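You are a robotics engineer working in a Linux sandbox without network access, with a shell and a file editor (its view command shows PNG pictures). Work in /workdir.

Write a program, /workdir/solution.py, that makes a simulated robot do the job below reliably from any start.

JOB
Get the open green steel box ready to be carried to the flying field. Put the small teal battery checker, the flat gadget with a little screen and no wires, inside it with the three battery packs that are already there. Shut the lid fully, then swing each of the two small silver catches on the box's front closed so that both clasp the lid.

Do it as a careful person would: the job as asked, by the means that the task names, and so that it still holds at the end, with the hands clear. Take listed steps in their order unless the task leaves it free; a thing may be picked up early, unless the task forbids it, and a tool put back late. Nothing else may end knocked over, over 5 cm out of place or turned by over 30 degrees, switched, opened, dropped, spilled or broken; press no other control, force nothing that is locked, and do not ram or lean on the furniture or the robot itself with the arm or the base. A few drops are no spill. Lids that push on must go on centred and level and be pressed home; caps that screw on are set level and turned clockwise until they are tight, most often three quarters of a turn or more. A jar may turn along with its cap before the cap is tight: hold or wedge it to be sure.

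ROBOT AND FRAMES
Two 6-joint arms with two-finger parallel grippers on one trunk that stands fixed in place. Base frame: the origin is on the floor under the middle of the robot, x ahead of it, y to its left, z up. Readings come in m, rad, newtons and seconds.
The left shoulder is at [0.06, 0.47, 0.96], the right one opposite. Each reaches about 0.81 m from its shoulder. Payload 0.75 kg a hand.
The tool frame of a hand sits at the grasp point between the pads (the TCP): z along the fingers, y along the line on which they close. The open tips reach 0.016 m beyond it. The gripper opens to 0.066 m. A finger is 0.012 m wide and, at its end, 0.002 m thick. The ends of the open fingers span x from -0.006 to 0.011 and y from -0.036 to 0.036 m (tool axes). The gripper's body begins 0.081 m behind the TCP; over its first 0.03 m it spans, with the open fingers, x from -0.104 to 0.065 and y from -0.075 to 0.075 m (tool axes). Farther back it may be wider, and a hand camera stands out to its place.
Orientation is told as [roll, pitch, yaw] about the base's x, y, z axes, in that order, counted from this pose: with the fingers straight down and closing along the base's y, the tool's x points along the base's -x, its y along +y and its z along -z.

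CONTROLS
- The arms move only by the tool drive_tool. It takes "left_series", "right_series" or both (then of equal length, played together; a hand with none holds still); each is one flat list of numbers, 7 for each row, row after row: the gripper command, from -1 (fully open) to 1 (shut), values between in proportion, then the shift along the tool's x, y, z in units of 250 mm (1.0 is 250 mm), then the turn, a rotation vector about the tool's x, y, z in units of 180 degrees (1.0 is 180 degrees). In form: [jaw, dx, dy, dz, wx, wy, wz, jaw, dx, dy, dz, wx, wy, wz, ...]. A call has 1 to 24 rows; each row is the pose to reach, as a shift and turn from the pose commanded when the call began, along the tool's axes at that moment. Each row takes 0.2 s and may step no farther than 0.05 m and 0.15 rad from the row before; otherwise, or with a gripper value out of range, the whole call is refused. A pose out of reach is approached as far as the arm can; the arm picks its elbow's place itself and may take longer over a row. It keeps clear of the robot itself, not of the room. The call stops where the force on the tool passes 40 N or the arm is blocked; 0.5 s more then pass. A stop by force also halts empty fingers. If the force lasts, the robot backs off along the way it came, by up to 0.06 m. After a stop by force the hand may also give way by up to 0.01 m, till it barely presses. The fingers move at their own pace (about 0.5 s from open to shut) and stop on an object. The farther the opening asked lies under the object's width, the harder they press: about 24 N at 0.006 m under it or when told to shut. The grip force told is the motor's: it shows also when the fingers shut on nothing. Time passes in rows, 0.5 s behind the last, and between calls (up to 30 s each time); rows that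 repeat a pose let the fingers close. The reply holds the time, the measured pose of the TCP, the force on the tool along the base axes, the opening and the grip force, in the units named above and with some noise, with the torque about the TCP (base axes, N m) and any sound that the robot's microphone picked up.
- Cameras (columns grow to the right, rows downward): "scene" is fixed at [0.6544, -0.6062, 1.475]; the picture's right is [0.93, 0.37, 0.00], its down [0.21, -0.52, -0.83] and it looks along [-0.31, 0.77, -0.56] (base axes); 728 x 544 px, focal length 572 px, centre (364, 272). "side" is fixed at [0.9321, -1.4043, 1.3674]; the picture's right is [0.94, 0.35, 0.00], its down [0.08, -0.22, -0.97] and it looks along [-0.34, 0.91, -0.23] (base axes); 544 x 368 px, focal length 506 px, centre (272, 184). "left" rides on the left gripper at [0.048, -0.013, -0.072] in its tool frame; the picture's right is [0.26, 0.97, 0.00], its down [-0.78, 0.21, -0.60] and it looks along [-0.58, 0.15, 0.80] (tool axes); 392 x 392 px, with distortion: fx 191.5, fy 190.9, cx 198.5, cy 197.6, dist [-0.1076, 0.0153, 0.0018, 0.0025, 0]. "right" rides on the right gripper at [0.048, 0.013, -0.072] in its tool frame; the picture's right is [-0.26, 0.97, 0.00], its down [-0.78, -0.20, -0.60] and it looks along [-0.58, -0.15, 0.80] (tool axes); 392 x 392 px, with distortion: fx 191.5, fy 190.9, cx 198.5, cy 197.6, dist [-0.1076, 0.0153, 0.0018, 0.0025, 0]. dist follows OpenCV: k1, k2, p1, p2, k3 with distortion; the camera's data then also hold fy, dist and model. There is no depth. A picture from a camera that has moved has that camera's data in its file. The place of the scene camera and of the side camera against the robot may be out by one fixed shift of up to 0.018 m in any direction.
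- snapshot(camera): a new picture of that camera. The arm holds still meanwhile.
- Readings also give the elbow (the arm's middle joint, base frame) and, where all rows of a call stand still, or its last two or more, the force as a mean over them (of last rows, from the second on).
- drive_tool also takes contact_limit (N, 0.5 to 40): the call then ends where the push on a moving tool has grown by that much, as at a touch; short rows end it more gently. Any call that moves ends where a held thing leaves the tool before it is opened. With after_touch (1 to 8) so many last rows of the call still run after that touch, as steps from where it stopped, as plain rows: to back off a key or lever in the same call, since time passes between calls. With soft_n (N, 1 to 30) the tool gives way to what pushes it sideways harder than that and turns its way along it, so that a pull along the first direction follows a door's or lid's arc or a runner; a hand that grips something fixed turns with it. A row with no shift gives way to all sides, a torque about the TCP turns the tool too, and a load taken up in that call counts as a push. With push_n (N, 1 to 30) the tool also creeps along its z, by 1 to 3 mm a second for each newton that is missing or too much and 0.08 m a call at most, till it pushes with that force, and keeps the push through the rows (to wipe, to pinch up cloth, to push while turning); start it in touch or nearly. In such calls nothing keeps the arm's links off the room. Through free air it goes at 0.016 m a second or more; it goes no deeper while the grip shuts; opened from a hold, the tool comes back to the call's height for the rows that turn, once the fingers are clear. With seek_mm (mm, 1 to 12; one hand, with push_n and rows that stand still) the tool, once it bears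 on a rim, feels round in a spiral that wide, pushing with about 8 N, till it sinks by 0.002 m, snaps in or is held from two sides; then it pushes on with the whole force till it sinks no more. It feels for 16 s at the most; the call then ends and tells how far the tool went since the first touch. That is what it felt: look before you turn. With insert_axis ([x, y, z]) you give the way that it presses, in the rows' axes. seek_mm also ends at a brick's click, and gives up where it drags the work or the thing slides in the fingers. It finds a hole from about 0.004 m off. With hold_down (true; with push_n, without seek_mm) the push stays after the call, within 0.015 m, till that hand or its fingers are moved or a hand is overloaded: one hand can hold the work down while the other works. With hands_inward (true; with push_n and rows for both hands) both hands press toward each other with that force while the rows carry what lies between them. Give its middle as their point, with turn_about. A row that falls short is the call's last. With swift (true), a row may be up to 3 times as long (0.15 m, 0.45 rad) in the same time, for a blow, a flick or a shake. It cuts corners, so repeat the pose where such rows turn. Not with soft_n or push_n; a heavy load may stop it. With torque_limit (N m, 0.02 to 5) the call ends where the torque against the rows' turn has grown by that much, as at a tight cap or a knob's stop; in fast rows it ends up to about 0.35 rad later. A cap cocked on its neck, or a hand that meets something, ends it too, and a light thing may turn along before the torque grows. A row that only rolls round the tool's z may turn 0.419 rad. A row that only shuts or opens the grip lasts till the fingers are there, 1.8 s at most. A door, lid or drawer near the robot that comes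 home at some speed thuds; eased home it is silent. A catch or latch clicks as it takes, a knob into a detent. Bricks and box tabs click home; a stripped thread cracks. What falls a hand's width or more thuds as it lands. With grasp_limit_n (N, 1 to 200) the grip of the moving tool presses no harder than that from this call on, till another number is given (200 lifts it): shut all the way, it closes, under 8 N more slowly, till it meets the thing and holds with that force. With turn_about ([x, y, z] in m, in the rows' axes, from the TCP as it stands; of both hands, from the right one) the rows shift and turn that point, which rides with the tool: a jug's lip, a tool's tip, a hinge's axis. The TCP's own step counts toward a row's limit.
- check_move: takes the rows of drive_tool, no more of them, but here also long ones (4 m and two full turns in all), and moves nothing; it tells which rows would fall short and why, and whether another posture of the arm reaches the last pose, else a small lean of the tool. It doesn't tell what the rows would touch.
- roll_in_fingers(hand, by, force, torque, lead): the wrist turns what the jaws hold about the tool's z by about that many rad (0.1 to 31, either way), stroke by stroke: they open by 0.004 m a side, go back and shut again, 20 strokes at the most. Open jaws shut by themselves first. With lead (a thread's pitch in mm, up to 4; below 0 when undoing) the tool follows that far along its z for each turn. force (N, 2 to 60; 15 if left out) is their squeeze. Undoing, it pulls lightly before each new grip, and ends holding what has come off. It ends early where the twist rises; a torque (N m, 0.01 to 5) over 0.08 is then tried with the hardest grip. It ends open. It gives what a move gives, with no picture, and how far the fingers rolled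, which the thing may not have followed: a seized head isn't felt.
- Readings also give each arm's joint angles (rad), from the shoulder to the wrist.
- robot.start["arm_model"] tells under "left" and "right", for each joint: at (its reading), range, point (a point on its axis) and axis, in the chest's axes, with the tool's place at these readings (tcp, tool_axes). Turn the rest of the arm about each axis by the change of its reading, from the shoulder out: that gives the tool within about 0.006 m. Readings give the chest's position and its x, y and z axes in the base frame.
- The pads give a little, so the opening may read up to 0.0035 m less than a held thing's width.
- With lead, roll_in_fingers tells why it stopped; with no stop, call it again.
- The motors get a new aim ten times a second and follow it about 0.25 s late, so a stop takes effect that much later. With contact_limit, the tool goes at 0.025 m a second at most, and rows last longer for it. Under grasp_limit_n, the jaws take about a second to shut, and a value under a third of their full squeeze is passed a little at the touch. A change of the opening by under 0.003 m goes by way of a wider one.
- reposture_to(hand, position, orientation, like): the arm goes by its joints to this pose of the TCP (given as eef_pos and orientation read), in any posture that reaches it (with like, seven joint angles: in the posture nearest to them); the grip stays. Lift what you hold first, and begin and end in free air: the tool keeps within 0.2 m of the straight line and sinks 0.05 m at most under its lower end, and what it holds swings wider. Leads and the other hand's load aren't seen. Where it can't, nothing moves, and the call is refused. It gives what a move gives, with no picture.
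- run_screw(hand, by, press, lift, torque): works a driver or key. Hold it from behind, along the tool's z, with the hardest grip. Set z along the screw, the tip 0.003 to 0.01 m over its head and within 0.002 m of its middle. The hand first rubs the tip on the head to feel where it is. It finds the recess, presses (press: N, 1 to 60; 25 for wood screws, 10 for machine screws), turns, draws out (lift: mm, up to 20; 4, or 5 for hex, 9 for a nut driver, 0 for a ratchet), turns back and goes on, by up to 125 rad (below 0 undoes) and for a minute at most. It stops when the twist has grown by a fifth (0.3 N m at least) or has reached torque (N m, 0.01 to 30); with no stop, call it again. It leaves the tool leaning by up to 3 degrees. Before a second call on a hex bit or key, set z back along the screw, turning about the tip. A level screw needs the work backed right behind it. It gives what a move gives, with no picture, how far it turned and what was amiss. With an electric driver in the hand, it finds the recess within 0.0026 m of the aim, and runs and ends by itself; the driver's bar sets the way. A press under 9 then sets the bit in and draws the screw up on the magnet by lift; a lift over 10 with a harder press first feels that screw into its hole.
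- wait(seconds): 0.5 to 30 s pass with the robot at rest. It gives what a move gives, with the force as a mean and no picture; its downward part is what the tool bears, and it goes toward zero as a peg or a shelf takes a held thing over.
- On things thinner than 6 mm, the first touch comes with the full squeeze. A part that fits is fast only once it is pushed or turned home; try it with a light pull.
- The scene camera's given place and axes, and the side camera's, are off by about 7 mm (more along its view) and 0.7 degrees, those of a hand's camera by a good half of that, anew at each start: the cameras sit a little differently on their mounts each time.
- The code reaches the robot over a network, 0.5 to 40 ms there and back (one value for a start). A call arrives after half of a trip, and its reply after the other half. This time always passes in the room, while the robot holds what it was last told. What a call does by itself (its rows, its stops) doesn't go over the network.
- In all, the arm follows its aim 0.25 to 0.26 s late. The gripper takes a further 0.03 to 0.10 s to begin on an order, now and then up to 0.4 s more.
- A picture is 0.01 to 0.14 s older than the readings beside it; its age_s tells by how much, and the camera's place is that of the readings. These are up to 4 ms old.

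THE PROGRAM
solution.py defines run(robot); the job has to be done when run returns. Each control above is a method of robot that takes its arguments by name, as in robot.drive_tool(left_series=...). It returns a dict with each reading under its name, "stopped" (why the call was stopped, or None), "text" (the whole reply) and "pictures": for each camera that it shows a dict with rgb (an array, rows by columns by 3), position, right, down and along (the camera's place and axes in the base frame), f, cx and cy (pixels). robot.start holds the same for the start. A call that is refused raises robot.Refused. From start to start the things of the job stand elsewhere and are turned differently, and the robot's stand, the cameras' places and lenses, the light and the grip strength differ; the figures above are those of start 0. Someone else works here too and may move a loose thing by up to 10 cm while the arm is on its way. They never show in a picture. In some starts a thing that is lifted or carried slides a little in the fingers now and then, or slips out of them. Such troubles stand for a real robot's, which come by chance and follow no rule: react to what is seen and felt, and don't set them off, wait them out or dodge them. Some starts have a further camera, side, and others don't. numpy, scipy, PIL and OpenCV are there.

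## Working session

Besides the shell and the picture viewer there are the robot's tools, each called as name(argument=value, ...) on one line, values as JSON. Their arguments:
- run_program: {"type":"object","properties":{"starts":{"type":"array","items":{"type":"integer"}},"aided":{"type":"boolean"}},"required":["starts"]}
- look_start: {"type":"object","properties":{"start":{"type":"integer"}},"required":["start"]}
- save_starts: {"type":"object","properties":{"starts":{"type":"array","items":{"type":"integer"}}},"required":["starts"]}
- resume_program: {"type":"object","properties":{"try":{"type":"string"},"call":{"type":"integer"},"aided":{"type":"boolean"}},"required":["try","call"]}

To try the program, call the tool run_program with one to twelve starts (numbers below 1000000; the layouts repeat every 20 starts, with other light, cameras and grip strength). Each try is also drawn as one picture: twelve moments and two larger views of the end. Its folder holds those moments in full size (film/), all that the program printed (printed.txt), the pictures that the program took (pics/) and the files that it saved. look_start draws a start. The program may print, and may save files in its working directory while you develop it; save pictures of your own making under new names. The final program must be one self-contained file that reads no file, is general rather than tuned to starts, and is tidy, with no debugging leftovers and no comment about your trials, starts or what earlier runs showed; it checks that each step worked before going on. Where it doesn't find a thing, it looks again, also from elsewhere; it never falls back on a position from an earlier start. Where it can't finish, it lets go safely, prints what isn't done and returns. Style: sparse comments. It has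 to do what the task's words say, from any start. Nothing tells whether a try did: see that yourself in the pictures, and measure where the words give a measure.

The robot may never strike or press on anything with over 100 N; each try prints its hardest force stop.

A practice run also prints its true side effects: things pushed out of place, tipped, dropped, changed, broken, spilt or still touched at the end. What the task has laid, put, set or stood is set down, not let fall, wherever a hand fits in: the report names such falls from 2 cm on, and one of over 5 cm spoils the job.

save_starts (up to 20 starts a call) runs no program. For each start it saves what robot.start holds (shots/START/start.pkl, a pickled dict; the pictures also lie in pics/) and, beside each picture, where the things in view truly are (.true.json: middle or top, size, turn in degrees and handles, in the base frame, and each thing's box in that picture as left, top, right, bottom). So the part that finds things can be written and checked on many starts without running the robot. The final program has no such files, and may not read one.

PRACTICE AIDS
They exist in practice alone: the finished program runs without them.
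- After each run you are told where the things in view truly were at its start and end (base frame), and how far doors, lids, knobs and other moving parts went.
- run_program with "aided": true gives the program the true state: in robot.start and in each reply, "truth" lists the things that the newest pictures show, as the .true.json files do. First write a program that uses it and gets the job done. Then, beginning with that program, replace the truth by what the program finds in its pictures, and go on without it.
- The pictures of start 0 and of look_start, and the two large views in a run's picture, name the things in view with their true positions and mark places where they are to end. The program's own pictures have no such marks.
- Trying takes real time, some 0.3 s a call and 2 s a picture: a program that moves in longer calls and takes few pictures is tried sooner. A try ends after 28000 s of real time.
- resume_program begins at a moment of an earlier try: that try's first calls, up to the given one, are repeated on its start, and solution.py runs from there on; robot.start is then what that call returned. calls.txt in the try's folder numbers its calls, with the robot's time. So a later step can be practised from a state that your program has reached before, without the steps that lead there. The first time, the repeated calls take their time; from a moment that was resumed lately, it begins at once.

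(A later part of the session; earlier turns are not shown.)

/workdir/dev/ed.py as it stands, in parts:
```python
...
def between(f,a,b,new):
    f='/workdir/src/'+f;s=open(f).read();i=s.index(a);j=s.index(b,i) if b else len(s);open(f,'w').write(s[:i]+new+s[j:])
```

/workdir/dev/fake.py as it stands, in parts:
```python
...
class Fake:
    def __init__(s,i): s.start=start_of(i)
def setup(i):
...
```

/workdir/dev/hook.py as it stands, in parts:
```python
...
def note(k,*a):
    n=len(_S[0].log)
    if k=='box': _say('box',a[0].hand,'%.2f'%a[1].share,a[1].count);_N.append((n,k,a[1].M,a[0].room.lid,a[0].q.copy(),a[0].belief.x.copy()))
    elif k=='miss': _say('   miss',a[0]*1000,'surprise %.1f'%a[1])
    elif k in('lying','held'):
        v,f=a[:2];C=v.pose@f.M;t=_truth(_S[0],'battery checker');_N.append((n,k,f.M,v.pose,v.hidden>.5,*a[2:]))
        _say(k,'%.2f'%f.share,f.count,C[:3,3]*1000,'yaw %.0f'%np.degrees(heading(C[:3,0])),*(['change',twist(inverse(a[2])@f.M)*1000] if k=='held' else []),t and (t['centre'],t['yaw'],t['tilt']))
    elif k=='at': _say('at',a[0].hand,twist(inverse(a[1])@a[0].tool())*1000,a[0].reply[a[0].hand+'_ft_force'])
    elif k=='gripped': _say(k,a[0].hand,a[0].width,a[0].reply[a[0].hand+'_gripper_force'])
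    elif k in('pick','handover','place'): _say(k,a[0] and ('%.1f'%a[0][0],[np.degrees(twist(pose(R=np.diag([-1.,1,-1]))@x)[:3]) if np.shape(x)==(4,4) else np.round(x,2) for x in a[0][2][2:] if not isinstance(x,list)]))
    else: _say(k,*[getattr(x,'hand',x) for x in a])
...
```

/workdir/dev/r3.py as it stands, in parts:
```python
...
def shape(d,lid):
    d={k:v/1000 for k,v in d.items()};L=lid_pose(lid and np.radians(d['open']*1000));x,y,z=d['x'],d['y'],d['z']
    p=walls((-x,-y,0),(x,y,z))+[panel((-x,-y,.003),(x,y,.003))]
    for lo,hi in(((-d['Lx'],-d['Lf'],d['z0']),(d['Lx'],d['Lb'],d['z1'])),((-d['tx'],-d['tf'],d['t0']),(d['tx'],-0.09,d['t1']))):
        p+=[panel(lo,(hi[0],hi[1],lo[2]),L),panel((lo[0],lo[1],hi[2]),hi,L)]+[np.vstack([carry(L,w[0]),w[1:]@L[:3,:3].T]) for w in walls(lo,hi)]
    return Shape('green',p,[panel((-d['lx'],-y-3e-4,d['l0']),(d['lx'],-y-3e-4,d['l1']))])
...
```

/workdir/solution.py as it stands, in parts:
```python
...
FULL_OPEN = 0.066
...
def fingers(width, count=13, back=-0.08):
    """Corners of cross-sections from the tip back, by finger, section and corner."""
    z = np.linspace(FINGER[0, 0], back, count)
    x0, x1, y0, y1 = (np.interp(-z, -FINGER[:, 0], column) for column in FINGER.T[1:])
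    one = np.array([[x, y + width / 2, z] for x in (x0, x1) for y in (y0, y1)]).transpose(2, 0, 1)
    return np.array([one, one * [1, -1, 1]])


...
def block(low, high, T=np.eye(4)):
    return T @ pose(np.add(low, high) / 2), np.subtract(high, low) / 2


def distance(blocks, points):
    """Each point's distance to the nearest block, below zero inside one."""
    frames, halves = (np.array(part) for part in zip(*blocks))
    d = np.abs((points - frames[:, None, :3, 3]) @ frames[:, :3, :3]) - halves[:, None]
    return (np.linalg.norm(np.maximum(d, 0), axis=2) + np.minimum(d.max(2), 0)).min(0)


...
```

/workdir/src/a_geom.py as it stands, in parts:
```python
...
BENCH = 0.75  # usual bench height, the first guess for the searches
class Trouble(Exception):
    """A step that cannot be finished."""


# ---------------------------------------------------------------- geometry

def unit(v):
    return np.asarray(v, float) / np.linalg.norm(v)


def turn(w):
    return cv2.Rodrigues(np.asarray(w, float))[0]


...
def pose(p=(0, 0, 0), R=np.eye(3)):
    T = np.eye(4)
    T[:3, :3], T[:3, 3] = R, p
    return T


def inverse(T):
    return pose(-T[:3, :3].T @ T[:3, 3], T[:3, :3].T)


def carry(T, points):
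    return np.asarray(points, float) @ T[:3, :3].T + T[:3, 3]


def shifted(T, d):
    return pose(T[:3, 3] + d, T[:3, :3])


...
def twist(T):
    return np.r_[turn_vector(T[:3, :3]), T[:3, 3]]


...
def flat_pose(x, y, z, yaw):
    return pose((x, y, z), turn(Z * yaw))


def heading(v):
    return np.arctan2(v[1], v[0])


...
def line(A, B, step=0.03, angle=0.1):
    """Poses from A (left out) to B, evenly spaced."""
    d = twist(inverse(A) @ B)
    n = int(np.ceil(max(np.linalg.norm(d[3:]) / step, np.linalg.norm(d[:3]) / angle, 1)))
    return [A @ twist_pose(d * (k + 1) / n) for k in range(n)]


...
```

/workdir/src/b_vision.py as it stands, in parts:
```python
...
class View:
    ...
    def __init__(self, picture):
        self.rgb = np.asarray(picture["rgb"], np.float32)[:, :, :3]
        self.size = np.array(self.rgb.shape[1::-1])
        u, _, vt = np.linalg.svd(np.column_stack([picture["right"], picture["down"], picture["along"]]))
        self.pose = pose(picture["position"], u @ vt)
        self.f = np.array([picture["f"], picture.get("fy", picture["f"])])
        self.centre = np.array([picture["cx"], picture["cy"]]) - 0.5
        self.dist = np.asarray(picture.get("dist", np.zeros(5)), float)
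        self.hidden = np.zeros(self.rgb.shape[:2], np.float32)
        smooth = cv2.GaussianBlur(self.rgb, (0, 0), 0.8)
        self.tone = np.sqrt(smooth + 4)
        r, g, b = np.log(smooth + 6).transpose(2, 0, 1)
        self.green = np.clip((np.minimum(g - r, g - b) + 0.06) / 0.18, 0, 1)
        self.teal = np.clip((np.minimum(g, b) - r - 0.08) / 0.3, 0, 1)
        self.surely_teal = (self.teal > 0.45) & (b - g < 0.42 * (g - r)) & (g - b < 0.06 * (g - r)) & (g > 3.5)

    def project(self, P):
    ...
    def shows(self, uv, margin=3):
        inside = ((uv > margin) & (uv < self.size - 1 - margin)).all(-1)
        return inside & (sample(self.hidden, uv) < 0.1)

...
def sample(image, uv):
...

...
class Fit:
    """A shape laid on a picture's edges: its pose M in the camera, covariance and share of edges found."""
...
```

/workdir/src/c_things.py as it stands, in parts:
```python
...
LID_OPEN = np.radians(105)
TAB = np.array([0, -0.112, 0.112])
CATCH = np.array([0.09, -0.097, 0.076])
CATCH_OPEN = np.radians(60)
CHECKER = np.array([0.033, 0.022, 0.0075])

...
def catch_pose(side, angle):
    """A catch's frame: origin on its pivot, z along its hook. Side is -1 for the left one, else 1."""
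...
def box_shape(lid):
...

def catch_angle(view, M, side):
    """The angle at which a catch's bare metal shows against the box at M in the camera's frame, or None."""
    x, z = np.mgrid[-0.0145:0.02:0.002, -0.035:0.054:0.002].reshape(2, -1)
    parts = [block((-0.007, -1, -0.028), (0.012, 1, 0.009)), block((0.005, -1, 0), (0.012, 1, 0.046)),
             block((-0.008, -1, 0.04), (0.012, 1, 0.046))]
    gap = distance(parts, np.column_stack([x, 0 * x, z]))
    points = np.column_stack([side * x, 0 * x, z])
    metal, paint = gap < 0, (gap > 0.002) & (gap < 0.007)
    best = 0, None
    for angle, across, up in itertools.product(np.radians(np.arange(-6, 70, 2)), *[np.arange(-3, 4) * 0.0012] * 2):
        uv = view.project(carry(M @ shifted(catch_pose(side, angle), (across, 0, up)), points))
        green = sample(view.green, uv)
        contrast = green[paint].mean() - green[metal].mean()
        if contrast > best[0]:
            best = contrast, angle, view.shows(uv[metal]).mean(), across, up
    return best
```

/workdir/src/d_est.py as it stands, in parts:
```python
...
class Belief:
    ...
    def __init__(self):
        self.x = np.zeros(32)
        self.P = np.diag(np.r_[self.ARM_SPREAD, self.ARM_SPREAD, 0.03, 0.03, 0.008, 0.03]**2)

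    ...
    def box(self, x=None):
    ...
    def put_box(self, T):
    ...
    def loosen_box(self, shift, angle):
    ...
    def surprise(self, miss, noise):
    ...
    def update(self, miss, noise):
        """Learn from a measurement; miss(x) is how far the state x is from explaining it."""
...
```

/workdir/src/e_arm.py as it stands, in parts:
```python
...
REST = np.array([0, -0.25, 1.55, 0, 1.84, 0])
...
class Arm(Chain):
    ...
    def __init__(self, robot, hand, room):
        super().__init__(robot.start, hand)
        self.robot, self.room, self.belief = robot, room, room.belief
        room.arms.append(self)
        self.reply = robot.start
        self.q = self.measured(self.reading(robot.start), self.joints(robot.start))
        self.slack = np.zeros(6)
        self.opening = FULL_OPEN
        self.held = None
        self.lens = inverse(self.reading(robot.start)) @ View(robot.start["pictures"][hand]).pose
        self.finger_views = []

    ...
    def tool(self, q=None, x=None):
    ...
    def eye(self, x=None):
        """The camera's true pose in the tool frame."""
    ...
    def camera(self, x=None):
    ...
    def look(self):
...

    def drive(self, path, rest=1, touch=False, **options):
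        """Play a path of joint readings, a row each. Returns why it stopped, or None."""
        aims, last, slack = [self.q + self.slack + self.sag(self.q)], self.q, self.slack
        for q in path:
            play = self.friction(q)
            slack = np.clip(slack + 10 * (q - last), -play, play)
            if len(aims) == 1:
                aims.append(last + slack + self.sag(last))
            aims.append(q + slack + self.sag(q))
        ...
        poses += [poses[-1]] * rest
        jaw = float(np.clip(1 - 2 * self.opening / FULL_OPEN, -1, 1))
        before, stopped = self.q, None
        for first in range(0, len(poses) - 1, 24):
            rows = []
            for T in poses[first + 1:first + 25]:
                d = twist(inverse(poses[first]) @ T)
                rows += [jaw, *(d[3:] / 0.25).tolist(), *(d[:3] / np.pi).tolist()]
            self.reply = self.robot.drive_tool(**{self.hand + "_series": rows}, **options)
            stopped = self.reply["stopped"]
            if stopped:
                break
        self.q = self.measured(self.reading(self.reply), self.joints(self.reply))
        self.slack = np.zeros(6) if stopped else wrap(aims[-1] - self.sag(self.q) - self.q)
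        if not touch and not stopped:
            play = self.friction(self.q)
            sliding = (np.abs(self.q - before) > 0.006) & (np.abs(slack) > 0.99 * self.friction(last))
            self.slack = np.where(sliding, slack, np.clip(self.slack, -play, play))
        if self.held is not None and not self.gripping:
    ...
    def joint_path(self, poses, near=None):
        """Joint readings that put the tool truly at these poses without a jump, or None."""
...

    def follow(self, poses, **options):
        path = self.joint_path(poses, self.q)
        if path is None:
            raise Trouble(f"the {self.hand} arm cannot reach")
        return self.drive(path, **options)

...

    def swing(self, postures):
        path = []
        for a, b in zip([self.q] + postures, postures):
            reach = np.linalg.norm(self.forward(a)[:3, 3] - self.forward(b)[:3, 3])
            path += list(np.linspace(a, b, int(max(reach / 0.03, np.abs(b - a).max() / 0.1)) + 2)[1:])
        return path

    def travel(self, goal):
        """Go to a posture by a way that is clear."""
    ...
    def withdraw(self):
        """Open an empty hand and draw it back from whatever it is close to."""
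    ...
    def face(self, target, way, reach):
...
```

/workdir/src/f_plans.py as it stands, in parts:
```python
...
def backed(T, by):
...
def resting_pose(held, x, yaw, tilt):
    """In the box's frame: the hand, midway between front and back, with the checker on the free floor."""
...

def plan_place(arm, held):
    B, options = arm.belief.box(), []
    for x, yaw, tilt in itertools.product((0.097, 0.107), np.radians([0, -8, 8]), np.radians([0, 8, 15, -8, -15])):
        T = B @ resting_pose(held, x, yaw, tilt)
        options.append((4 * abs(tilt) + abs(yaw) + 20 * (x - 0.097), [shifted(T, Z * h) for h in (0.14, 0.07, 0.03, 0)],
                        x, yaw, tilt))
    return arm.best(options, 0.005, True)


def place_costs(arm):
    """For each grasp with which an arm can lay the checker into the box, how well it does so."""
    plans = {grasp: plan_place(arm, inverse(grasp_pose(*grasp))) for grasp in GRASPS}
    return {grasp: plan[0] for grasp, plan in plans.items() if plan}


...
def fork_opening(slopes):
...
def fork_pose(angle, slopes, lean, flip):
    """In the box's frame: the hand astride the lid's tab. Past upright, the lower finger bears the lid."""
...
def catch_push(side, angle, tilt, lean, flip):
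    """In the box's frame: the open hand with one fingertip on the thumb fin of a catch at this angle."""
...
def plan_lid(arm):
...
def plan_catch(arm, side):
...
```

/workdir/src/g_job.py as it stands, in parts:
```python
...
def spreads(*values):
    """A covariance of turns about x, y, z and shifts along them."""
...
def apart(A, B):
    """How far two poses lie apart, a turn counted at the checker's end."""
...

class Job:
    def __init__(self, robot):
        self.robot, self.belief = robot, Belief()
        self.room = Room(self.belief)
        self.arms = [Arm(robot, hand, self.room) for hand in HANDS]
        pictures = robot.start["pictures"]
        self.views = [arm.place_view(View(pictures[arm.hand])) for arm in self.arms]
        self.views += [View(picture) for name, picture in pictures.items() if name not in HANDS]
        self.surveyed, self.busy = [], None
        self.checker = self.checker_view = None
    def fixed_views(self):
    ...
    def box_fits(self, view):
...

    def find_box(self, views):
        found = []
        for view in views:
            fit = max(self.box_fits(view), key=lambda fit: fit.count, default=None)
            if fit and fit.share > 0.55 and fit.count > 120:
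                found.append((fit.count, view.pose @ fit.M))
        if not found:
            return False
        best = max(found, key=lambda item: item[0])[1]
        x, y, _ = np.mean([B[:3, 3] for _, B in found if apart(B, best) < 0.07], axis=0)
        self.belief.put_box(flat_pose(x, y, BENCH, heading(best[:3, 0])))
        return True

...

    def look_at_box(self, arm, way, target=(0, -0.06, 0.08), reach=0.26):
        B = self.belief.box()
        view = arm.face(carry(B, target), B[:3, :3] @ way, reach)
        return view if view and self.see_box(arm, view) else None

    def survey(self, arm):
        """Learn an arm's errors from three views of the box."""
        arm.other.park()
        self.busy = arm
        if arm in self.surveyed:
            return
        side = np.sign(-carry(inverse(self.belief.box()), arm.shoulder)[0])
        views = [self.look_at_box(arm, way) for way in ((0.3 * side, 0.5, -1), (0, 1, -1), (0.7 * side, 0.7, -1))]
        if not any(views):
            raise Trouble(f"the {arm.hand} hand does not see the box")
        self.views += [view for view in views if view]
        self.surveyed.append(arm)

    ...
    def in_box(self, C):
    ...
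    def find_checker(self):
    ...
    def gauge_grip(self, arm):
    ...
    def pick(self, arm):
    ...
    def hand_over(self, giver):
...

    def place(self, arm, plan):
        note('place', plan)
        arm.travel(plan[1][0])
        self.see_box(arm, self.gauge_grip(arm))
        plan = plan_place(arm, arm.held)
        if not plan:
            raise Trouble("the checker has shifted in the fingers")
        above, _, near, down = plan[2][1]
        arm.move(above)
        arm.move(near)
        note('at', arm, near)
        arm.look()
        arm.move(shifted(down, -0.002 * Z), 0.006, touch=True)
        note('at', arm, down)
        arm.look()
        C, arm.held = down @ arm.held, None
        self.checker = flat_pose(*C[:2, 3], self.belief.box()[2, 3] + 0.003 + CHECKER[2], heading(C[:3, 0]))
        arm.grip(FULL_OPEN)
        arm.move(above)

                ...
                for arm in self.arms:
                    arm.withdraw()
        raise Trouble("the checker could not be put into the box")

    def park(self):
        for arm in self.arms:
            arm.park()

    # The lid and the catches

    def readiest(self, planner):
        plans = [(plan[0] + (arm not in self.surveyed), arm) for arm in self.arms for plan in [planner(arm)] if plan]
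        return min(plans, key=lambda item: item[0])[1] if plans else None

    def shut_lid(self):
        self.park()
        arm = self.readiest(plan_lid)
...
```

```bash
cd /workdir && python3 - <<'E'
from dev.ed import *
sub('c_things.py','CATCH = np.array([0.09, -0.097, 0.076])\nCATCH_OPEN = np.radians(60)\n','CATCH = np.array([0.0925, -0.097, 0.076])\n')
between('c_things.py','def catch_angle(',None,'''def catch_angle(view, M, side):
    """The angle at which a catch's bare metal shows on the box at M in the camera's frame, or None."""
    points = np.mgrid[-0.0145:0.02:0.002, 0:1, -0.035:0.054:0.002].reshape(3, -1).T
    gap = distance([block((-0.007, -1, -0.028), (0.012, 1, 0.009)), block((0.005, -1, 0), (0.012, 1, 0.046)),
                    block((-0.008, -1, 0.04), (0.012, 1, 0.046))], points)
    metal, paint = gap < 0, (gap > 0.002) & (gap < 0.007)
    best, found, near = 0.35, None, np.linspace(-0.0036, 0.0036, 7)
    for angle, across, up in itertools.product(np.radians(np.arange(-6, 70, 2)), near, near):
        uv = view.project(carry(M @ shifted(catch_pose(side, angle), (across, 0, up)), points * [side, 1, 1]))
        green = sample(view.green, uv)
        contrast = green[paint].mean() - green[metal].mean()
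        if contrast > best and view.shows(uv[metal]).mean() > 0.85:
            best, found = contrast, angle
    return found


''')
sub('a_geom.py','''    """A step that cannot be finished."""
''','''    """A step that cannot be finished."""


class Dropped(Trouble):
    """The checker has left the fingers."""

    def __init__(self, place):
        super().__init__("the checker has left the fingers")
        self.place = place
''')
sub('e_arm.py','''            self.reply = self.robot.drive_tool(**{self.hand + "_series": rows}, **options)
            stopped = self.reply["stopped"]
''','''            try:
                self.reply = self.robot.drive_tool(**{self.hand + "_series": rows})
                stopped = self.reply["stopped"]
            except self.robot.Refused as refusal:
                stopped = str(refusal)
''')
sub('e_arm.py','def drive(self, path, rest=1, touch=False, **options):','def drive(self, path, rest=1, touch=False):')
sub('e_arm.py','''            self.held = None
            raise Trouble("the checker has left the fingers")
''','''            self.held = None
            raise Dropped(self.tool()[:3, 3])
''')
between('e_arm.py','    def follow(','    def swing(','''    def follow(self, poses, touch=False):
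        path = self.joint_path(poses, self.q)
        if path is None:
            raise Trouble(f"the {self.hand} arm cannot reach")
        if self.drive(path, touch=touch) and not touch:
            raise Trouble(f"the {self.hand} arm was stopped")

    def move(self, T, step=0.015, touch=False):
        self.follow(line(self.tool(), T, step), touch)

    def grip(self, opening):
        self.opening = opening
        self.drive([], rest=4, touch=True)

''')
sub('d_est.py','''        self.x = np.zeros(32)
''','''        self.x = np.r_[np.zeros(28), 1.2, 0, BENCH, -np.pi / 2]  # the box is out of reach until it is seen
''')
between('f_plans.py','def plan_place(','def place_costs','''def descent(T):
    return [shifted(T, Z * height) for height in (0.14, 0.07, 0.03, 0)]


def plan_place(arm, held, margin=0.005):
    B, options = arm.belief.box(), []
    for x, yaw, tilt in itertools.product((0.097, 0.107), np.radians([0, -8, 8]), np.radians([0, 8, 15, -8, -15])):
        options.append((4 * abs(tilt) + abs(yaw) + 20 * (x - 0.097), descent(B @ resting_pose(held, x, yaw, tilt))))
    return arm.best(options, margin, True)


def plan_put_back(arm, C):
    """A way to lay the held checker where it lay before, or else into the box with less room to spare."""
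    options = [(abs(np.sin(yaw)), descent(C @ pose(Z * 0.002, turn(Z * yaw)) @ inverse(arm.held)))
               for yaw in np.arange(18) * np.pi / 9]
    return arm.best(options, 0.005, True) or plan_place(arm, arm.held, -0.004)


''')
between('g_job.py','    def find_box(','    def look_at_box','''    def spot(self, views):
        """Set the box where these pictures show it, if any does."""
        found = []
        for view in views:
            fit = max(self.box_fits(view), key=lambda fit: fit.count, default=None)
            if fit and fit.share > 0.55 and fit.count > 120:
                found.append((fit.count, view.pose @ fit.M))
        if found:
            best = max(found, key=lambda item: item[0])[1]
            x, y, _ = np.mean([B[:3, 3] for _, B in found if apart(B, best) < 0.07], axis=0)
            self.belief.put_box(flat_pose(x, y, self.belief.box()[2, 3], heading(best[:3, 0])))
            self.belief.loosen_box(0.02, 0.02)
        return bool(found)

    def find_box(self, views=()):
        """Find the box in the given pictures, else in new ones, with the hands raised and turned step by step."""
        for waist in (0, 0.5, 1.0):
            if self.spot(views):
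                return
            for arm in self.arms:
                arm.travel(REST - np.eye(6)[0] * waist * np.sign(arm.shoulder[1]))
            views = [arm.look() for arm in self.arms] + self.fixed_views()
        if not self.spot(views):
            raise Trouble("the box is nowhere to be seen")

    def box_fit(self, view, lid):
        loose = spreads(0.08, 0.08, 0.08, 0.03, 0.03, 0.03)
        return Fit(view, box_shape(lid), inverse(view.pose) @ self.belief.box(), loose, 0.1)

    def see_box(self, arm, view):
        """Tell whether a hand's picture shows the box, and learn from it if it shows enough."""
        fit = self.box_fit(view, self.room.lid)
        if fit.share < 0.65:
            fit = max([fit] + self.box_fits(view), key=lambda fit: fit.count)
        note('box', arm, fit)
        if fit.share < 0.6:
            return False

        def miss(x):
            return twist(inverse(fit.M) @ inverse(arm.camera(x)) @ self.belief.box(x))

        noise = fit.cov + spreads(0.005, 0.005, 0.005, 0.001, 0.001, 0.001)
        moved = self.belief.surprise(miss, noise) > 6
        note('miss', miss(self.belief.x), self.belief.surprise(miss, noise))
        if fit.count < 140:
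            return not moved
        if moved:
            self.belief.loosen_box(0.1, 0.3)
        self.belief.update(miss, noise)
        view.pose, view.box = arm.camera(), fit.M
        return True

''')
sub('g_job.py','''        if not any(views):
            raise Trouble(f"the {arm.hand} hand does not see the box")
''','''        if not any(views):
            self.find_box()
            raise Trouble(f"the {arm.hand} hand does not see the box")
''')
between('g_job.py','    def place(self','    # The lid and the catches','''    def lay(self, arm, planner):
        arm.travel(planned(planner(), "the checker cannot be laid down")[1][0])
        if not self.see_box(arm, self.gauge_grip(arm)):
            self.look_at_box(arm, (0, 0.5, -1))
            arm.travel(planned(planner(), "the checker cannot be laid down")[1][0])
        above, _, near, down = planned(planner(), "the checker has shifted in the fingers")[2][1]
        arm.move(above)
        arm.move(near)
        arm.move(shifted(down, -0.002 * Z), 0.006, touch=True)
        note('at', arm, down)
        if np.linalg.norm(arm.tool()[:3, 3] - down[:3, 3]) > 0.012:
            arm.move(above)
            raise Trouble("something is in the checker's way")
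        C, arm.held = down @ arm.held, None
        self.checker = flat_pose(*C[:2, 3], self.belief.box()[2, 3] + CHECKER[2], heading(C[:3, 0]))
        arm.grip(FULL_OPEN)
        arm.move(above)

    def holder(self):
        return next((arm for arm in self.arms if arm.held is not None), None)

    def put_back(self):
        arm = self.holder()
        if arm:
            self.lay(arm, lambda: plan_put_back(arm, self.checker))

    def stow_checker(self):
        """Take the next steps with the checker; true once it is seen lying in the box."""
        if not self.holder():
            arm = self.find_checker()
            if self.in_box(self.checker):
                return True
            self.pick(arm)
        if self.holder() and not plan_place(self.holder(), self.holder().held):
            self.hand_over(self.holder())
        arm = self.holder()
        if arm:
            self.lay(arm, lambda: plan_place(arm, arm.held))

    def park(self):
        for arm in self.arms:
            arm.park()

''')
between('g_job.py','    def readiest(',None,'''    def ready(self, planner, name):
        """The arm that does a planner's move best, with the other one out of its way."""
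        self.park()
        plans = [(plan[0] + (arm not in self.surveyed), arm) for arm in self.arms for plan in [planner(arm)] if plan]
        arm = min(planned(plans, f"no hand reaches {name}"), key=lambda item: item[0])[1]
        self.survey(arm)
        return arm

    def see_lid(self, arm, way, target, reach):
        B = self.belief.box()
        view = planned(arm.face(carry(B, target), B[:3, :3] @ way, reach), "the lid cannot be seen")
        fits = {angle: self.box_fit(view, angle) for angle in (0, 0.07, 0.15, LID_OPEN)}
        self.room.lid = max(fits, key=lambda angle: fits[angle].count * fits[angle].share * (1.1 if angle == 0 else 1))
        note('lids', {round(a, 2): (round(f.share, 2), f.count) for a, f in fits.items()})
        if not self.see_box(arm, view):
            self.room.lid = LID_OPEN
            raise Trouble("the lid cannot be made out")
        return self.room.lid

    def shut_lid(self):
        """Lower the lid by its tab; true if it is then seen to be shut."""
        arm = self.ready(plan_lid, "the lid")
        if self.see_lid(arm, (0, 1, -0.7), (0, 0, 0.13), 0.26) == 0:
            return True
        _, path, (_, _, way) = planned(plan_lid(arm), "no hand reaches the lid")
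        note('lid', arm, way)
        B = self.belief.box()
        arm.opening = fork_opening(way[0])
        arm.travel(path[0])
        arm.move(B @ fork_pose(self.room.lid, *way))
        angles = np.r_[np.arange(self.room.lid, 0.14, -0.07), np.arange(min(self.room.lid, 0.14), -0.04, -0.008)]
        arm.follow([B @ fork_pose(angle, *way) for angle in angles], touch=True)
        arm.opening = FULL_OPEN
        arm.move(backed(arm.tool(), 0.05))
        return self.see_lid(arm, (0, 1, -0.7), (0, -0.08, 0.08), 0.24) == 0

    def see_catch(self, arm, side):
        """A catch's angle, from the first of several viewpoints that shows it."""
        for way, reach in (((0, 1, -0.7), 0.21), ((0.4 * side, 1, -1), 0.24), ((-0.4 * side, 1, -1), 0.27)):
            view = self.look_at_box(arm, way, CATCH * [0.6 * side, 1, 1], reach)
            angle = view and catch_angle(view, inverse(view.pose) @ self.belief.box() if view.box is None else view.box, side)
            note('angle', side, angle and np.degrees(angle))
            if angle is not None:
                return angle
        raise Trouble("the catch cannot be made out")

    def close_catch(self, side):
        """Swing a catch home by its thumb fin, each time a little farther; true once it is seen closed."""
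        arm = self.ready(lambda arm: plan_catch(arm, side), "the catch")
        for beyond in np.radians([14, 26, 38]):
            if self.see_catch(arm, side) < CLASPED:
                return True
            _, path, (_, _, way) = planned(plan_catch(arm, side), "no hand reaches the catch")
            note('catch', arm, way)
            B = self.belief.box()
            arm.opening = FULL_OPEN
            arm.travel(path[0])
            arm.move(B @ catch_push(side, 1.5, *way))
            arm.follow([B @ catch_push(side, angle, *way) for angle in np.linspace(1.4, -beyond, 12)], touch=True)
            note('at', arm, B @ catch_push(side, -beyond, *way))
            T = B @ catch_push(side, 0.45, *way)
            arm.move(T, 0.006)
            arm.move(backed(T, 0.07))
        return self.see_catch(arm, side) < CLASPED

    def persist(self, step, times):
        """Repeat a step until it reports success, recovering from what goes wrong in it."""
        failures = 0
        for _ in range(times):
            try:
                if failures:
                    for arm in self.arms:
                        arm.withdraw()
                if failures == 2:
                    self.put_back()
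                if step():
                    return True
                failures = 0
            except Trouble as trouble:
                print(f"Trouble: {trouble}.")
                note('trouble', trouble)
                failures += 1
                if isinstance(trouble, Dropped):
                    self.checker = pose((*trouble.place[:2], self.belief.box()[2, 3] + CHECKER[2]))
        return False

    def leave(self):
        self.put_back()
        for arm in self.arms:
            arm.withdraw()
        self.park()
        return True


def run(robot):
    job = Job(robot)
    steps = [("finding the box", lambda: job.find_box(job.views) or True, 1),
             ("putting the checker into the box", job.stow_checker, 12),
             ("shutting the lid", job.shut_lid, 4),
             ("closing the left catch", lambda: job.close_catch(-1), 2),
             ("closing the right catch", lambda: job.close_catch(1), 2)]
    while steps and job.persist(*steps[0][1:]):
        steps.pop(0)
    undone = [name for name, _, _ in steps] + ([] if job.persist(job.leave, 3) else ["taking the hands away"])
    print("Not done: " + "; ".join(undone) + "." if undone else "The checker is in the box; lid and catches are shut.")
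''')
sub('g_job.py','''class Job:
''','''def planned(plan, trouble):
    if not plan:
        raise Trouble(trouble)
    return plan


class Job:
''')
sub('c_things.py','CHECKER = np','CLASPED = np.radians(5)\nCHECKER = np')
sub('b_vision.py','''        self.hidden = np.zeros(self.rgb.shape[:2], np.float32)
''','''        self.hidden = np.zeros(self.rgb.shape[:2], np.float32)
        self.box = None
''')
E
sed -i "s/elif k in('pick','handover','place')/elif k in('pick','handover')/" dev/hook.py; ./build.sh dev/hook.py; sed -i 's/    def __init__(s,i): s.start=start_of(i)/    Refused=KeyError\n    def __init__(s,i): s.start=start_of(i)/' dev/fake.py; python3 -m pyflakes solution.py 2>&1 | head
```

```text
python3.13: No module named pyflakes
```

run_program(starts=[2,3,4,11,12], aided=true)

```text
start 2: the program ran to its end; ended at 219 s after 90 calls; force stops 0; side effects: none; picture: runs/013_start2/film.png
truly, at the start (base frame, m): battery checker middle [0.663, -0.228, 0.761], turned -66.0 degrees; battery safety box middle [0.471, 0.154, 0.805], turned -36.0 degrees; safety box lid middle [0.54, 0.25, 0.952], turned to 105.0 degrees (shut 0.0, open 105.0); left box catch middle [0.337, 0.128, 0.823], turned to 60.0 degrees (shut 0.0, open 60.0); right box catch middle [0.489, 0.019, 0.823], turned to 60.0 degrees (shut 0.0, open 60.0); battery pack middle [0.402, 0.183, 0.77], turned -35.0 degrees; battery pack middle [0.421, 0.22, 0.765], turned -36.0 degrees; battery pack middle [0.44, 0.257, 0.765], turned -37.0 degrees; red battery wire middle [0.473, 0.176, 0.761]; red battery wire middle [0.462, 0.135, 0.761]; black battery wire middle [0.468, 0.144, 0.761]; black battery wire middle [0.479, 0.185, 0.761]; red battery wire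 middle [0.487, 0.215, 0.761]; black battery wire middle [0.493, 0.223, 0.761]
truly, at the end (base frame, m): battery checker middle [0.552, 0.101, 0.764], turned 54.0 degrees; battery safety box middle [0.47, 0.155, 0.805], turned -36.0 degrees; safety box lid middle [0.468, 0.153, 0.862], turned to -0.0 degrees (shut 0.0, open 105.0); left box catch middle [0.335, 0.13, 0.827], turned to 0.5 degrees (shut 0.0, open 60.0); right box catch middle [0.488, 0.019, 0.827], turned to 0.0 degrees (shut 0.0, open 60.0); yellow propeller middle [0.415, 0.57, 0.784], turned -45.0 degrees; rear right motor middle [0.426, 0.565, 0.772], turned to -0.0 degrees (shut 0.0, open 360.0); front battery strap middle [0.505, 0.621, 0.796], turned to 0.0 degrees (shut -20.0, open 20.0); pink propeller middle [0.543, 0.516, 0.784], turned -45.0 degrees; rear battery strap middle [0.479, 0.65, 0.786], turned to 0.0 degrees (shut -20.0, open 20.0); front right motor middle [0.554, 0.527, 0.772], turned to -0.0 degrees (shut 0.0, open 360.0); carton lid middle [0.296, 0.793, 0.844], turned to -0.0 degrees (shut 0.0, open 150.0)
truly, parts that move: safety box lid turns from 0 (shut) to 105 (open) degrees: 105 at the start, -0 to 105 on the way, -0 at the end; left box catch turns from 0 (shut) to 60 (open) degrees: 60 at the start, -0 to 60 on the way, 0.5 at the end; right box catch turns from 0 (shut) to 60 (open) degrees: 60 at the start, -0 to 60 on the way, 0 at the end; rear right motor turns from 0 (shut) to 360 (open) degrees: -0 at the start, -0 to -0 on the way, -0 at the end; front battery strap turns from -20 (shut) to 20 (open) degrees: 0 at the start, 0 to 0 on the way, 0 at the end; rear battery strap turns from -20 (shut) to 20 (open) degrees: 0 at the start, 0 to 0 on the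 way, 0 at the end; front right motor turns from 0 (shut) to 360 (open) degrees: -0 at the start, -0 to -0 on the way, -0 at the end; carton lid turns from 0 (shut) to 150 (open) degrees: -0 at the start, -0 to -0 on the way, -0 at the end
The checker is in the box; lid and catches are shut.

start 3: the program ran to its end; ended at 231 s after 90 calls; force stops 0; side effects: none; picture: runs/013_start3/film.png
truly, at the start (base frame, m): battery checker middle [0.669, -0.15, 0.761], turned -71.0 degrees; battery safety box middle [0.411, 0.141, 0.805], turned -40.0 degrees; safety box lid middle [0.487, 0.231, 0.952], turned to 105.0 degrees (shut 0.0, open 105.0); left box catch middle [0.275, 0.125, 0.823], turned to 60.0 degrees (shut 0.0, open 60.0); right box catch middle [0.417, 0.005, 0.823], turned to 60.0 degrees (shut 0.0, open 60.0); battery pack middle [0.344, 0.175, 0.77], turned -39.0 degrees; battery pack middle [0.366, 0.21, 0.765], turned -40.0 degrees; battery pack middle [0.388, 0.245, 0.765], turned -41.0 degrees; red battery wire middle [0.414, 0.162, 0.761]; black battery wire middle [0.421, 0.17, 0.761]; red battery wire middle [0.432, 0.2, 0.761]; red battery wire middle [0.4, 0.122, 0.761]; black battery wire middle [0.439, 0.208, 0.761]; purple pack's plug middle [0.452, 0.138, 0.757], turned -130.0 degrees; green pack's plug middle [0.468, 0.175, 0.757], turned -131.0 degrees
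truly, at the end (base frame, m): battery checker middle [0.482, 0.075, 0.764], turned 50.0 degrees; battery safety box middle [0.41, 0.141, 0.805], turned -41.0 degrees; safety box lid middle [0.408, 0.139, 0.862], turned to -0.0 degrees (shut 0.0, open 105.0); left box catch middle [0.274, 0.127, 0.827], turned to 0.0 degrees (shut 0.0, open 60.0); right box catch middle [0.417, 0.004, 0.827], turned to -0.0 degrees (shut 0.0, open 60.0); yellow propeller middle [0.38, 0.535, 0.784], turned -45.0 degrees; rear right motor middle [0.391, 0.53, 0.772], turned to -0.0 degrees (shut 0.0, open 360.0); front battery strap middle [0.47, 0.585, 0.796], turned to 0.0 degrees (shut -20.0, open 20.0); rear battery strap middle [0.444, 0.615, 0.786], turned to 0.0 degrees (shut -20.0, open 20.0); pink propeller middle [0.508, 0.48, 0.784], turned -45.0 degrees; front right motor middle [0.519, 0.492, 0.772], turned to -0.0 degrees (shut 0.0, open 360.0); carton lid middle [0.261, 0.758, 0.844], turned to -0.0 degrees (shut 0.0, open 150.0); racing drone middle [0.459, 0.602, 0.782], turned 73.0 degrees; purple propeller middle [0.453, 0.694, 0.784], turned -45.0 degrees; battery pack middle [0.388, 0.246, 0.765], turned -42.0 degrees
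truly, parts that move: safety box lid turns from 0 (shut) to 105 (open) degrees: 105 at the start, -0 to 105 on the way, -0 at the end; left box catch turns from 0 (shut) to 60 (open) degrees: 60 at the start, -0 to 60 on the way, 0 at the end; right box catch turns from 0 (shut) to 60 (open) degrees: 60 at the start, -0 to 60 on the way, -0 at the end; rear right motor turns from 0 (shut) to 360 (open) degrees: -0 at the start, -0 to -0 on the way, -0 at the end; front battery strap turns from -20 (shut) to 20 (open) degrees: 0 at the start, 0 to 0 on the way, 0 at the end; rear battery strap turns from -20 (shut) to 20 (open) degrees: 0 at the start, 0 to 0 on the way, 0 at the end; front right motor turns from 0 (shut) to 360 (open) degrees: -0 at the start, -0 to -0 on the way, -0 at the end; carton lid turns from 0 (shut) to 150 (open) degrees: -0 at the start, -0 to -0 on the way, -0 at the end
The checker is in the box; lid and catches are shut.

start 4: the program ran to its end; ended at 229 s after 90 calls; force stops 0; side effects: none; picture: runs/013_start4/film.png
truly, at the start (base frame, m): battery checker middle [0.677, -0.236, 0.761], turned -144.0 degrees; battery safety box middle [0.427, 0.11, 0.805], turned -39.0 degrees; safety box lid middle [0.502, 0.202, 0.952], turned to 105.0 degrees (shut 0.0, open 105.0); left box catch middle [0.292, 0.092, 0.823], turned to 60.0 degrees (shut 0.0, open 60.0); right box catch middle [0.437, -0.026, 0.823], turned to 60.0 degrees (shut 0.0, open 60.0); battery pack middle [0.36, 0.143, 0.77], turned -38.0 degrees; battery pack middle [0.381, 0.179, 0.765], turned -39.0 degrees; battery pack middle [0.402, 0.214, 0.765], turned -40.0 degrees; red battery wire middle [0.417, 0.092, 0.761]; black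 battery wire middle [0.423, 0.1, 0.761]; red battery wire middle [0.43, 0.132, 0.761]; black battery wire middle [0.437, 0.14, 0.761]; red battery wire middle [0.447, 0.17, 0.761]; black battery wire middle [0.453, 0.178, 0.761]; orange pack's plug middle [0.455, 0.069, 0.757], turned -128.0 degrees
truly, at the end (base frame, m): battery checker middle [0.501, 0.052, 0.764], turned 51.0 degrees; battery safety box middle [0.425, 0.112, 0.805], turned -40.0 degrees; safety box lid middle [0.423, 0.11, 0.862], turned to -0.0 degrees (shut 0.0, open 105.0); left box catch middle [0.288, 0.096, 0.827], turned to 0.0 degrees (shut 0.0, open 60.0); right box catch middle [0.433, -0.025, 0.827], turned to 0.0 degrees (shut 0.0, open 60.0); yellow propeller middle [0.415, 0.57, 0.784], turned -45.0 degrees; rear right motor middle [0.427, 0.565, 0.772], turned to -0.0 degrees (shut 0.0, open 360.0); front battery strap middle [0.505, 0.621, 0.796], turned to 0.0 degrees (shut -20.0, open 20.0); pink propeller middle [0.543, 0.516, 0.784], turned -45.0 degrees; rear battery strap middle [0.48, 0.65, 0.786], turned to 0.0 degrees (shut -20.0, open 20.0); front right motor middle [0.554, 0.527, 0.772], turned to -0.0 degrees (shut 0.0, open 360.0); carton lid middle [0.296, 0.793, 0.844], turned to -0.0 degrees (shut 0.0, open 150.0); racing drone middle [0.494, 0.638, 0.782], turned 73.0 degrees
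truly, parts that move: safety box lid turns from 0 (shut) to 105 (open) degrees: 105 at the start, -0 to 105 on the way, -0 at the end; left box catch turns from 0 (shut) to 60 (open) degrees: 60 at the start, -0 to 60 on the way, 0 at the end; right box catch turns from 0 (shut) to 60 (open) degrees: 60 at the start, -0 to 60 on the way, 0 at the end; rear right motor turns from 0 (shut) to 360 (open) degrees: -0 at the start, -0 to -0 on the way, -0 at the end; front battery strap turns from -20 (shut) to 20 (open) degrees: 0 at the start, 0 to 0 on the way, 0 at the end; rear battery strap turns from -20 (shut) to 20 (open) degrees: 0 at the start, 0 to 0 on the way, 0 at the end; front right motor turns from 0 (shut) to 360 (open) degrees: -0 at the start, -0 to -0 on the way, -0 at the end; carton lid turns from 0 (shut) to 150 (open) degrees: -0 at the start, -0 to -0 on the way, -0 at the end
The checker is in the box; lid and catches are shut.

start 11: the program ran to its end; ended at 187 s after 81 calls; force stops 0; side effects: none; picture: runs/013_start11/film.png
truly, at the start (base frame, m): battery checker middle [0.422, -0.558, 0.761], turned 125.0 degrees; battery safety box middle [0.363, -0.142, 0.805], turned -92.0 degrees; safety box lid middle [0.481, -0.146, 0.952], turned to 105.0 degrees (shut 0.0, open 105.0); left box catch middle [0.267, -0.045, 0.823], turned to 60.0 degrees (shut 0.0, open 60.0); right box catch middle [0.26, -0.232, 0.823], turned to 60.0 degrees (shut 0.0, open 60.0); throttle stick middle [0.621, -0.348, 0.802], turned to -25.0 degrees (shut -25.0, open 25.0); pitch stick middle [0.639, -0.434, 0.804], turned to 0.0 degrees (shut -25.0, open 25.0)
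truly, at the end (base frame, m): battery checker middle [0.365, -0.236, 0.764], turned -1.0 degrees; battery safety box middle [0.364, -0.144, 0.805], turned -91.0 degrees; safety box lid middle [0.361, -0.144, 0.862], turned to -0.0 degrees (shut 0.0, open 105.0); left box catch middle [0.267, -0.047, 0.827], turned to 0.0 degrees (shut 0.0, open 60.0); right box catch middle [0.262, -0.236, 0.827], turned to 2.0 degrees (shut 0.0, open 60.0)
truly, parts that move: safety box lid turns from 0 (shut) to 105 (open) degrees: 105 at the start, -0 to 105 on the way, -0 at the end; left box catch turns from 0 (shut) to 60 (open) degrees: 60 at the start, -0 to 60 on the way, 0 at the end; right box catch turns from 0 (shut) to 60 (open) degrees: 60 at the start, -0 to 60 on the way, 2 at the end; throttle stick turns from -25 (shut) to 25 (open) degrees: -25 at the start, -25 to -25 on the way, -25 at the end; pitch stick turns from -25 (shut) to 25 (open) degrees: 0 at the start, 0 to 0 on the way, 0 at the end; radio power switch turns from -18 (shut) to 18 (open) degrees: -18 at the start, -18 to -18 on the way, -18 at the end; pitch stick gimbal turns from -22 (shut) to 22 (open) degrees: -0 at the start, -0 to -0 on the way, -0 at the end; throttle stick gimbal turns from -22 (shut) to 22 (open) degrees: -0 at the start, -0 to -0 on the way, -0 at the end
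Trouble: the checker is not where it was.
Trouble: the checker has left the fingers.
The checker is in the box; lid and catches are shut.

start 12: the program ran to its end; ended at 184 s after 73 calls; force stops 0; side effects: none; picture: runs/013_start12/film.png
truly, at the start (base frame, m): battery checker middle [0.463, -0.26, 0.761], turned 171.0 degrees; battery safety box middle [0.424, 0.05, 0.805], turned -93.0 degrees; safety box lid middle [0.542, 0.044, 0.952], turned to 105.0 degrees (shut 0.0, open 105.0); left box catch middle [0.329, 0.148, 0.823], turned to 60.0 degrees (shut 0.0, open 60.0); right box catch middle [0.32, -0.038, 0.823], turned to 60.0 degrees (shut 0.0, open 60.0); battery pack middle [0.411, 0.124, 0.77], turned -92.0 degrees; orange pack's plug middle [0.407, 0.003, 0.757], turned 178.0 degrees; red battery wire middle [0.403, 0.047, 0.761]; black battery wire middle [0.413, 0.047, 0.761]; battery pack middle [0.452, 0.128, 0.765], turned -93.0 degrees; purple pack's plug middle [0.446, 0.016, 0.757], turned 177.0 degrees; red battery wire middle [0.443, 0.06, 0.761]; black battery wire middle [0.454, 0.06, 0.761]
truly, at the end (base frame, m): battery checker middle [0.417, -0.048, 0.764], turned -3.0 degrees; battery safety box middle [0.423, 0.049, 0.805], turned -93.0 degrees; safety box lid middle [0.42, 0.049, 0.862], turned to -0.0 degrees (shut 0.0, open 105.0); left box catch middle [0.328, 0.148, 0.827], turned to 0.0 degrees (shut 0.0, open 60.0); right box catch middle [0.319, -0.04, 0.827], turned to 4.0 degrees (shut 0.0, open 60.0)
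truly, parts that move: safety box lid turns from 0 (shut) to 105 (open) degrees: 105 at the start, -0 to 105 on the way, -0 at the end; left box catch turns from 0 (shut) to 60 (open) degrees: 60 at the start, -0 to 60 on the way, 0 at the end; right box catch turns from 0 (shut) to 60 (open) degrees: 60 at the start, -0 to 60 on the way, 4 at the end; pitch stick turns from -25 (shut) to 25 (open) degrees: 0 at the start, 0 to 0 on the way, 0 at the end; pitch stick gimbal turns from -22 (shut) to 22 (open) degrees: -0 at the start, -0 to -0 on the way, -0 at the end; radio power switch turns from -18 (shut) to 18 (open) degrees: -18 at the start, -18 to -18 on the way, -18 at the end; throttle stick turns from -25 (shut) to 25 (open) degrees: -25 at the start, -25 to -25 on the way, -25 at the end; throttle stick gimbal turns from -22 (shut) to 22 (open) degrees: -0 at the start, -0 to -0 on the way, -0 at the end
The checker is in the box; lid and catches are shut.
```

```bash
cd /workdir && python3 -m dev.tr 013_start11 9 40 | grep "t [0-9]" | cut -c1-200; for s in 2 3 4 11 12; do echo == $s; grep "lids\|angle\|heard" runs/013_start$s/notes.txt | cut -c1-120| tr '\n' ';' ; grep -A1 "box .* [0-9][0-9]$\|box .* 1[0-3][0-9]$" runs/013_start$s/notes.txt | cut -c1-100; done; grep " at " runs/013_start12/notes.txt runs/013_start11/notes.txt | cut -c1-120
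```

```text
9 22.7 right 8 [0.415, -0.5662, 0.8331] 0.066 [-12.8, 4.5, 2.2] [([0.359, -0.547, 0.761], 131.0, 0, None)] 
11 25.0 right 8 [0.3857, -0.541, 0.8863] 0.066 [15.9, -2.5, -3.5] [([0.327, -0.541, 0.761], 132.0, 0, None)] 
13 26.8 right 6 [0.2945, -0.5152, 0.8905] 0.066 [13.6, -1.8, -4.3] [([0.327, -0.541, 0.761], 132.0, 0, None)] 
15 30.4 right 11 [0.3227, -0.5519, 0.8385] 0.066 [-11.2, 4.8, 2.6] [([0.327, -0.541, 0.761], 132.0, 0, None)] 
17 32.4 right 7 [0.3201, -0.5524, 0.7781] 0.066 [4.0, -1.5, 7.2] [([0.327, -0.541, 0.761], 132.0, 0, None)] 
19 33.6 right 3 [0.3211, -0.5502, 0.7658] 0.0653 [-12.2, -0.4, 14.5] [([0.327, -0.541, 0.761], 132.0, 0, None)] 
20 35.1 right 4 [0.3218, -0.5504, 0.7659] 0.0432 [-12.4, 2.1, 12.4] [([0.327, -0.542, 0.762], 132.0, 0, None)] 
21 37.3 right 6 [0.3211, -0.5479, 0.8126] 0.0 [4.6, -1.0, 1.1] [([0.327, -0.54, 0.761], 132.0, 0, None)] stopped in row 6 (right hand): the held thing left the tool; the commanded pose is now the meas
22 39.9 right 4 [0.3214, -0.5479, 0.8126] 0.066 [-3.9, 0.9, -0.9] [([0.327, -0.54, 0.761], 132.0, 0, None)] 
23 42.9 right 12 [0.2694, -0.5549, 0.8888] 0.066 [13.5, -6.1, -3.9] [([0.327, -0.54, 0.761], 132.0, 0, None)] 
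25 46.7 right 12 [0.3225, -0.5529, 0.8354] 0.066 [-11.8, 3.2, 2.0] [([0.327, -0.54, 0.761], 132.0, 0, None)] 
27 48.4 right 6 [0.3174, -0.5507, 0.7767] 0.066 [3.7, -1.0, 7.5] [([0.327, -0.54, 0.761], 132.0, 0, None)] 
29 49.6 right 3 [0.3221, -0.5469, 0.7662] 0.0649 [-12.9, 1.8, 13.2] [([0.327, -0.54, 0.761], 132.0, 0, None)] 
30 51.1 right 4 [0.3238, -0.5472, 0.7659] 0.0432 [-9.8, 0.8, 12.8] [([0.328, -0.54, 0.761], 132.0, 0, None)] 
31 52.9 right 6 [0.3208, -0.545, 0.8131] 0.0432 [-0.9, 0.7, -13.3] [([0.325, -0.539, 0.808], 132.0, 0, None)] 
33 58.5 right 24 [0.3882, -0.4034, 1.0172] 0.0432 [-12.1, -2.9, -6.4] [([0.394, -0.408, 1.013], 67.0, 2, None)] 
34 63.8 right 24 [0.3624, -0.2233, 0.9109] 0.0432 [2.5, 1.1, 6.8] [([0.365, -0.233, 0.907], 0.0, 5, None)] 
36 65.3 right 3 [0.3599, -0.2275, 0.9094] 0.0432 [13.0, 11.9, -0.9] [([0.361, -0.237, 0.904], -2.0, 2, None)] 
37 67.8 right 10 [0.3595, -0.2274, 0.8043] 0.0432 [1.2, 2.1, 5.5] [([0.361, -0.236, 0.799], -1.0, 1, None)] 
38 69.9 right 8 [0.3617, -0.2258, 0.7701] 0.0432 [-11.2, -9.3, 8.4] [([0.363, -0.235, 0.765], -1.0, 1, None)] 
39 71.4 right 4 [0.3616, -0.2254, 0.7699] 0.066 [-10.4, -6.8, 7.0] [([0.364, -0.235, 0.764], -1.0, 0, None)] 
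40 74.4 right 12 [0.3599, -0.2259, 0.9091] 0.066 [-0.8, 0.8, -10.6] [([0.364, -0.235, 0.764], -1.0, 0, None)] 
== 2
[55] lids {0: (np.float64(0.81), 217), 0.07: (np.float64(0.65), 176), 0.15: (np.float64(0.61), 177), np.float64(1.83): (;[64] lids {0: (np.float64(0.96), 312), 0.07: (np.float64(0.86), 289), 0.15: (np.float64(0.8), 281), np.float64(1.83): (n;[69] angle -1 58.00000000000001;[78] angle -1 0.0;[82] angle 1 58.00000000000001;[89] angle 1 -2.0;[44] box left 0.75 89
[44]    miss [-44.1 -24.6   8.9  -5.8  -1.0  -0.2] surprise 6.0
== 3
[57] lids {0: (np.float64(0.67), 197), 0.07: (np.float64(0.64), 176), 0.15: (np.float64(0.63), 173), np.float64(1.83): (;[66] lids {0: (np.float64(0.93), 315), 0.07: (np.float64(0.86), 300), 0.15: (np.float64(0.79), 290), np.float64(1.83): (;[71] angle -1 56.0;[78] angle -1 -2.0;[82] angle 1 58.00000000000001;[89] angle 1 -2.0;[45] box left 0.60 61
[45]    miss [14.6  4.0 14.9  0.7  2.6 -2.8] surprise 2.6
== 4
[57] lids {0: (np.float64(0.72), 228), 0.07: (np.float64(0.72), 235), 0.15: (np.float64(0.68), 209), np.float64(1.83): (;[66] lids {0: (np.float64(0.85), 293), 0.07: (np.float64(0.72), 264), 0.15: (np.float64(0.63), 257), np.float64(1.83): (;[71] angle -1 56.0;[78] angle -1 -2.0;[82] angle 1 56.0;[89] angle 1 0.0;[44] box left 0.68 77
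[44]    miss [ 29.0 -10.2  15.9   3.3   1.3  -1.0] surprise 3.7
== 11
[47] lids {0: (np.float64(0.82), 181), 0.07: (np.float64(0.74), 167), 0.15: (np.float64(0.7), 158), np.float64(1.83): (n;[55] lids {0: (np.float64(0.93), 313), 0.07: (np.float64(0.82), 285), 0.15: (np.float64(0.78), 285), np.float64(1.83): (;[58] angle -1 None;[60] angle -1 58.00000000000001;[68] angle -1 -2.0;[71] angle 1 58.00000000000001;[80] angle 1 2.0;[35] box right 0.60 57
[35]    miss [27.6  6.0  2.6 -3.0  2.2  2.0] surprise 2.4
== 12
[40] lids {0: (np.float64(0.79), 187), 0.07: (np.float64(0.76), 164), 0.15: (np.float64(0.74), 162), np.float64(1.83): (;[48] lids {0: (np.float64(0.93), 321), 0.07: (np.float64(0.83), 295), 0.15: (np.float64(0.72), 280), np.float64(1.83): (;[51] angle -1 56.0;[60] angle -1 -2.0;[63] angle 1 58.00000000000001;[72] angle 1 4.0;[20] box right 0.72 71
[20]    miss [47.9 -6.3  3.5 11.8  2.3  1.4] surprise 6.4
runs/013_start12/notes.txt:[14] at right [-4.6  3.6 -5.6  1.9  0.3  0.1] [-7.1, -2.1, 5.8]
runs/013_start12/notes.txt:[26] at right [ 0.6 -2.8 15.3  0.3 -0.1  1.4] [0.4, 1.7, 8.9]
runs/013_start12/notes.txt:[55] at left [-10.6  -1.9   9.1  -2.7   4.2   0.3] [6.1, -19.9, -8.0]
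runs/013_start12/notes.txt:[67] at right [13.6  3.5 -0.1  1.0 -3.5  0.5] [8.0, 24.0, -6.8]
runs/013_start11/notes.txt:[19] at right [ 0.4  0.1 13.6  0.3  0.1 -0.3] [-12.2, -0.4, 14.5]
runs/013_start11/notes.txt:[29] at right [-3.3  2.4 12.2 -0.9  0.4 -0.9] [-12.9, 1.8, 13.2]
runs/013_start11/notes.txt:[38] at right [0.1 2.2 1.4 1.4 0.4 1.0] [-11.2, -9.3, 8.4]
runs/013_start11/notes.txt:[63] at right [-14.6  -2.8   3.3   0.4   4.3   0.5] [-3.9, -24.4, 5.0]
runs/013_start11/notes.txt:[75] at right [10.1  5.5  1.2  1.2 -3.9  1.1] [4.6, 19.2, -9.5]
```

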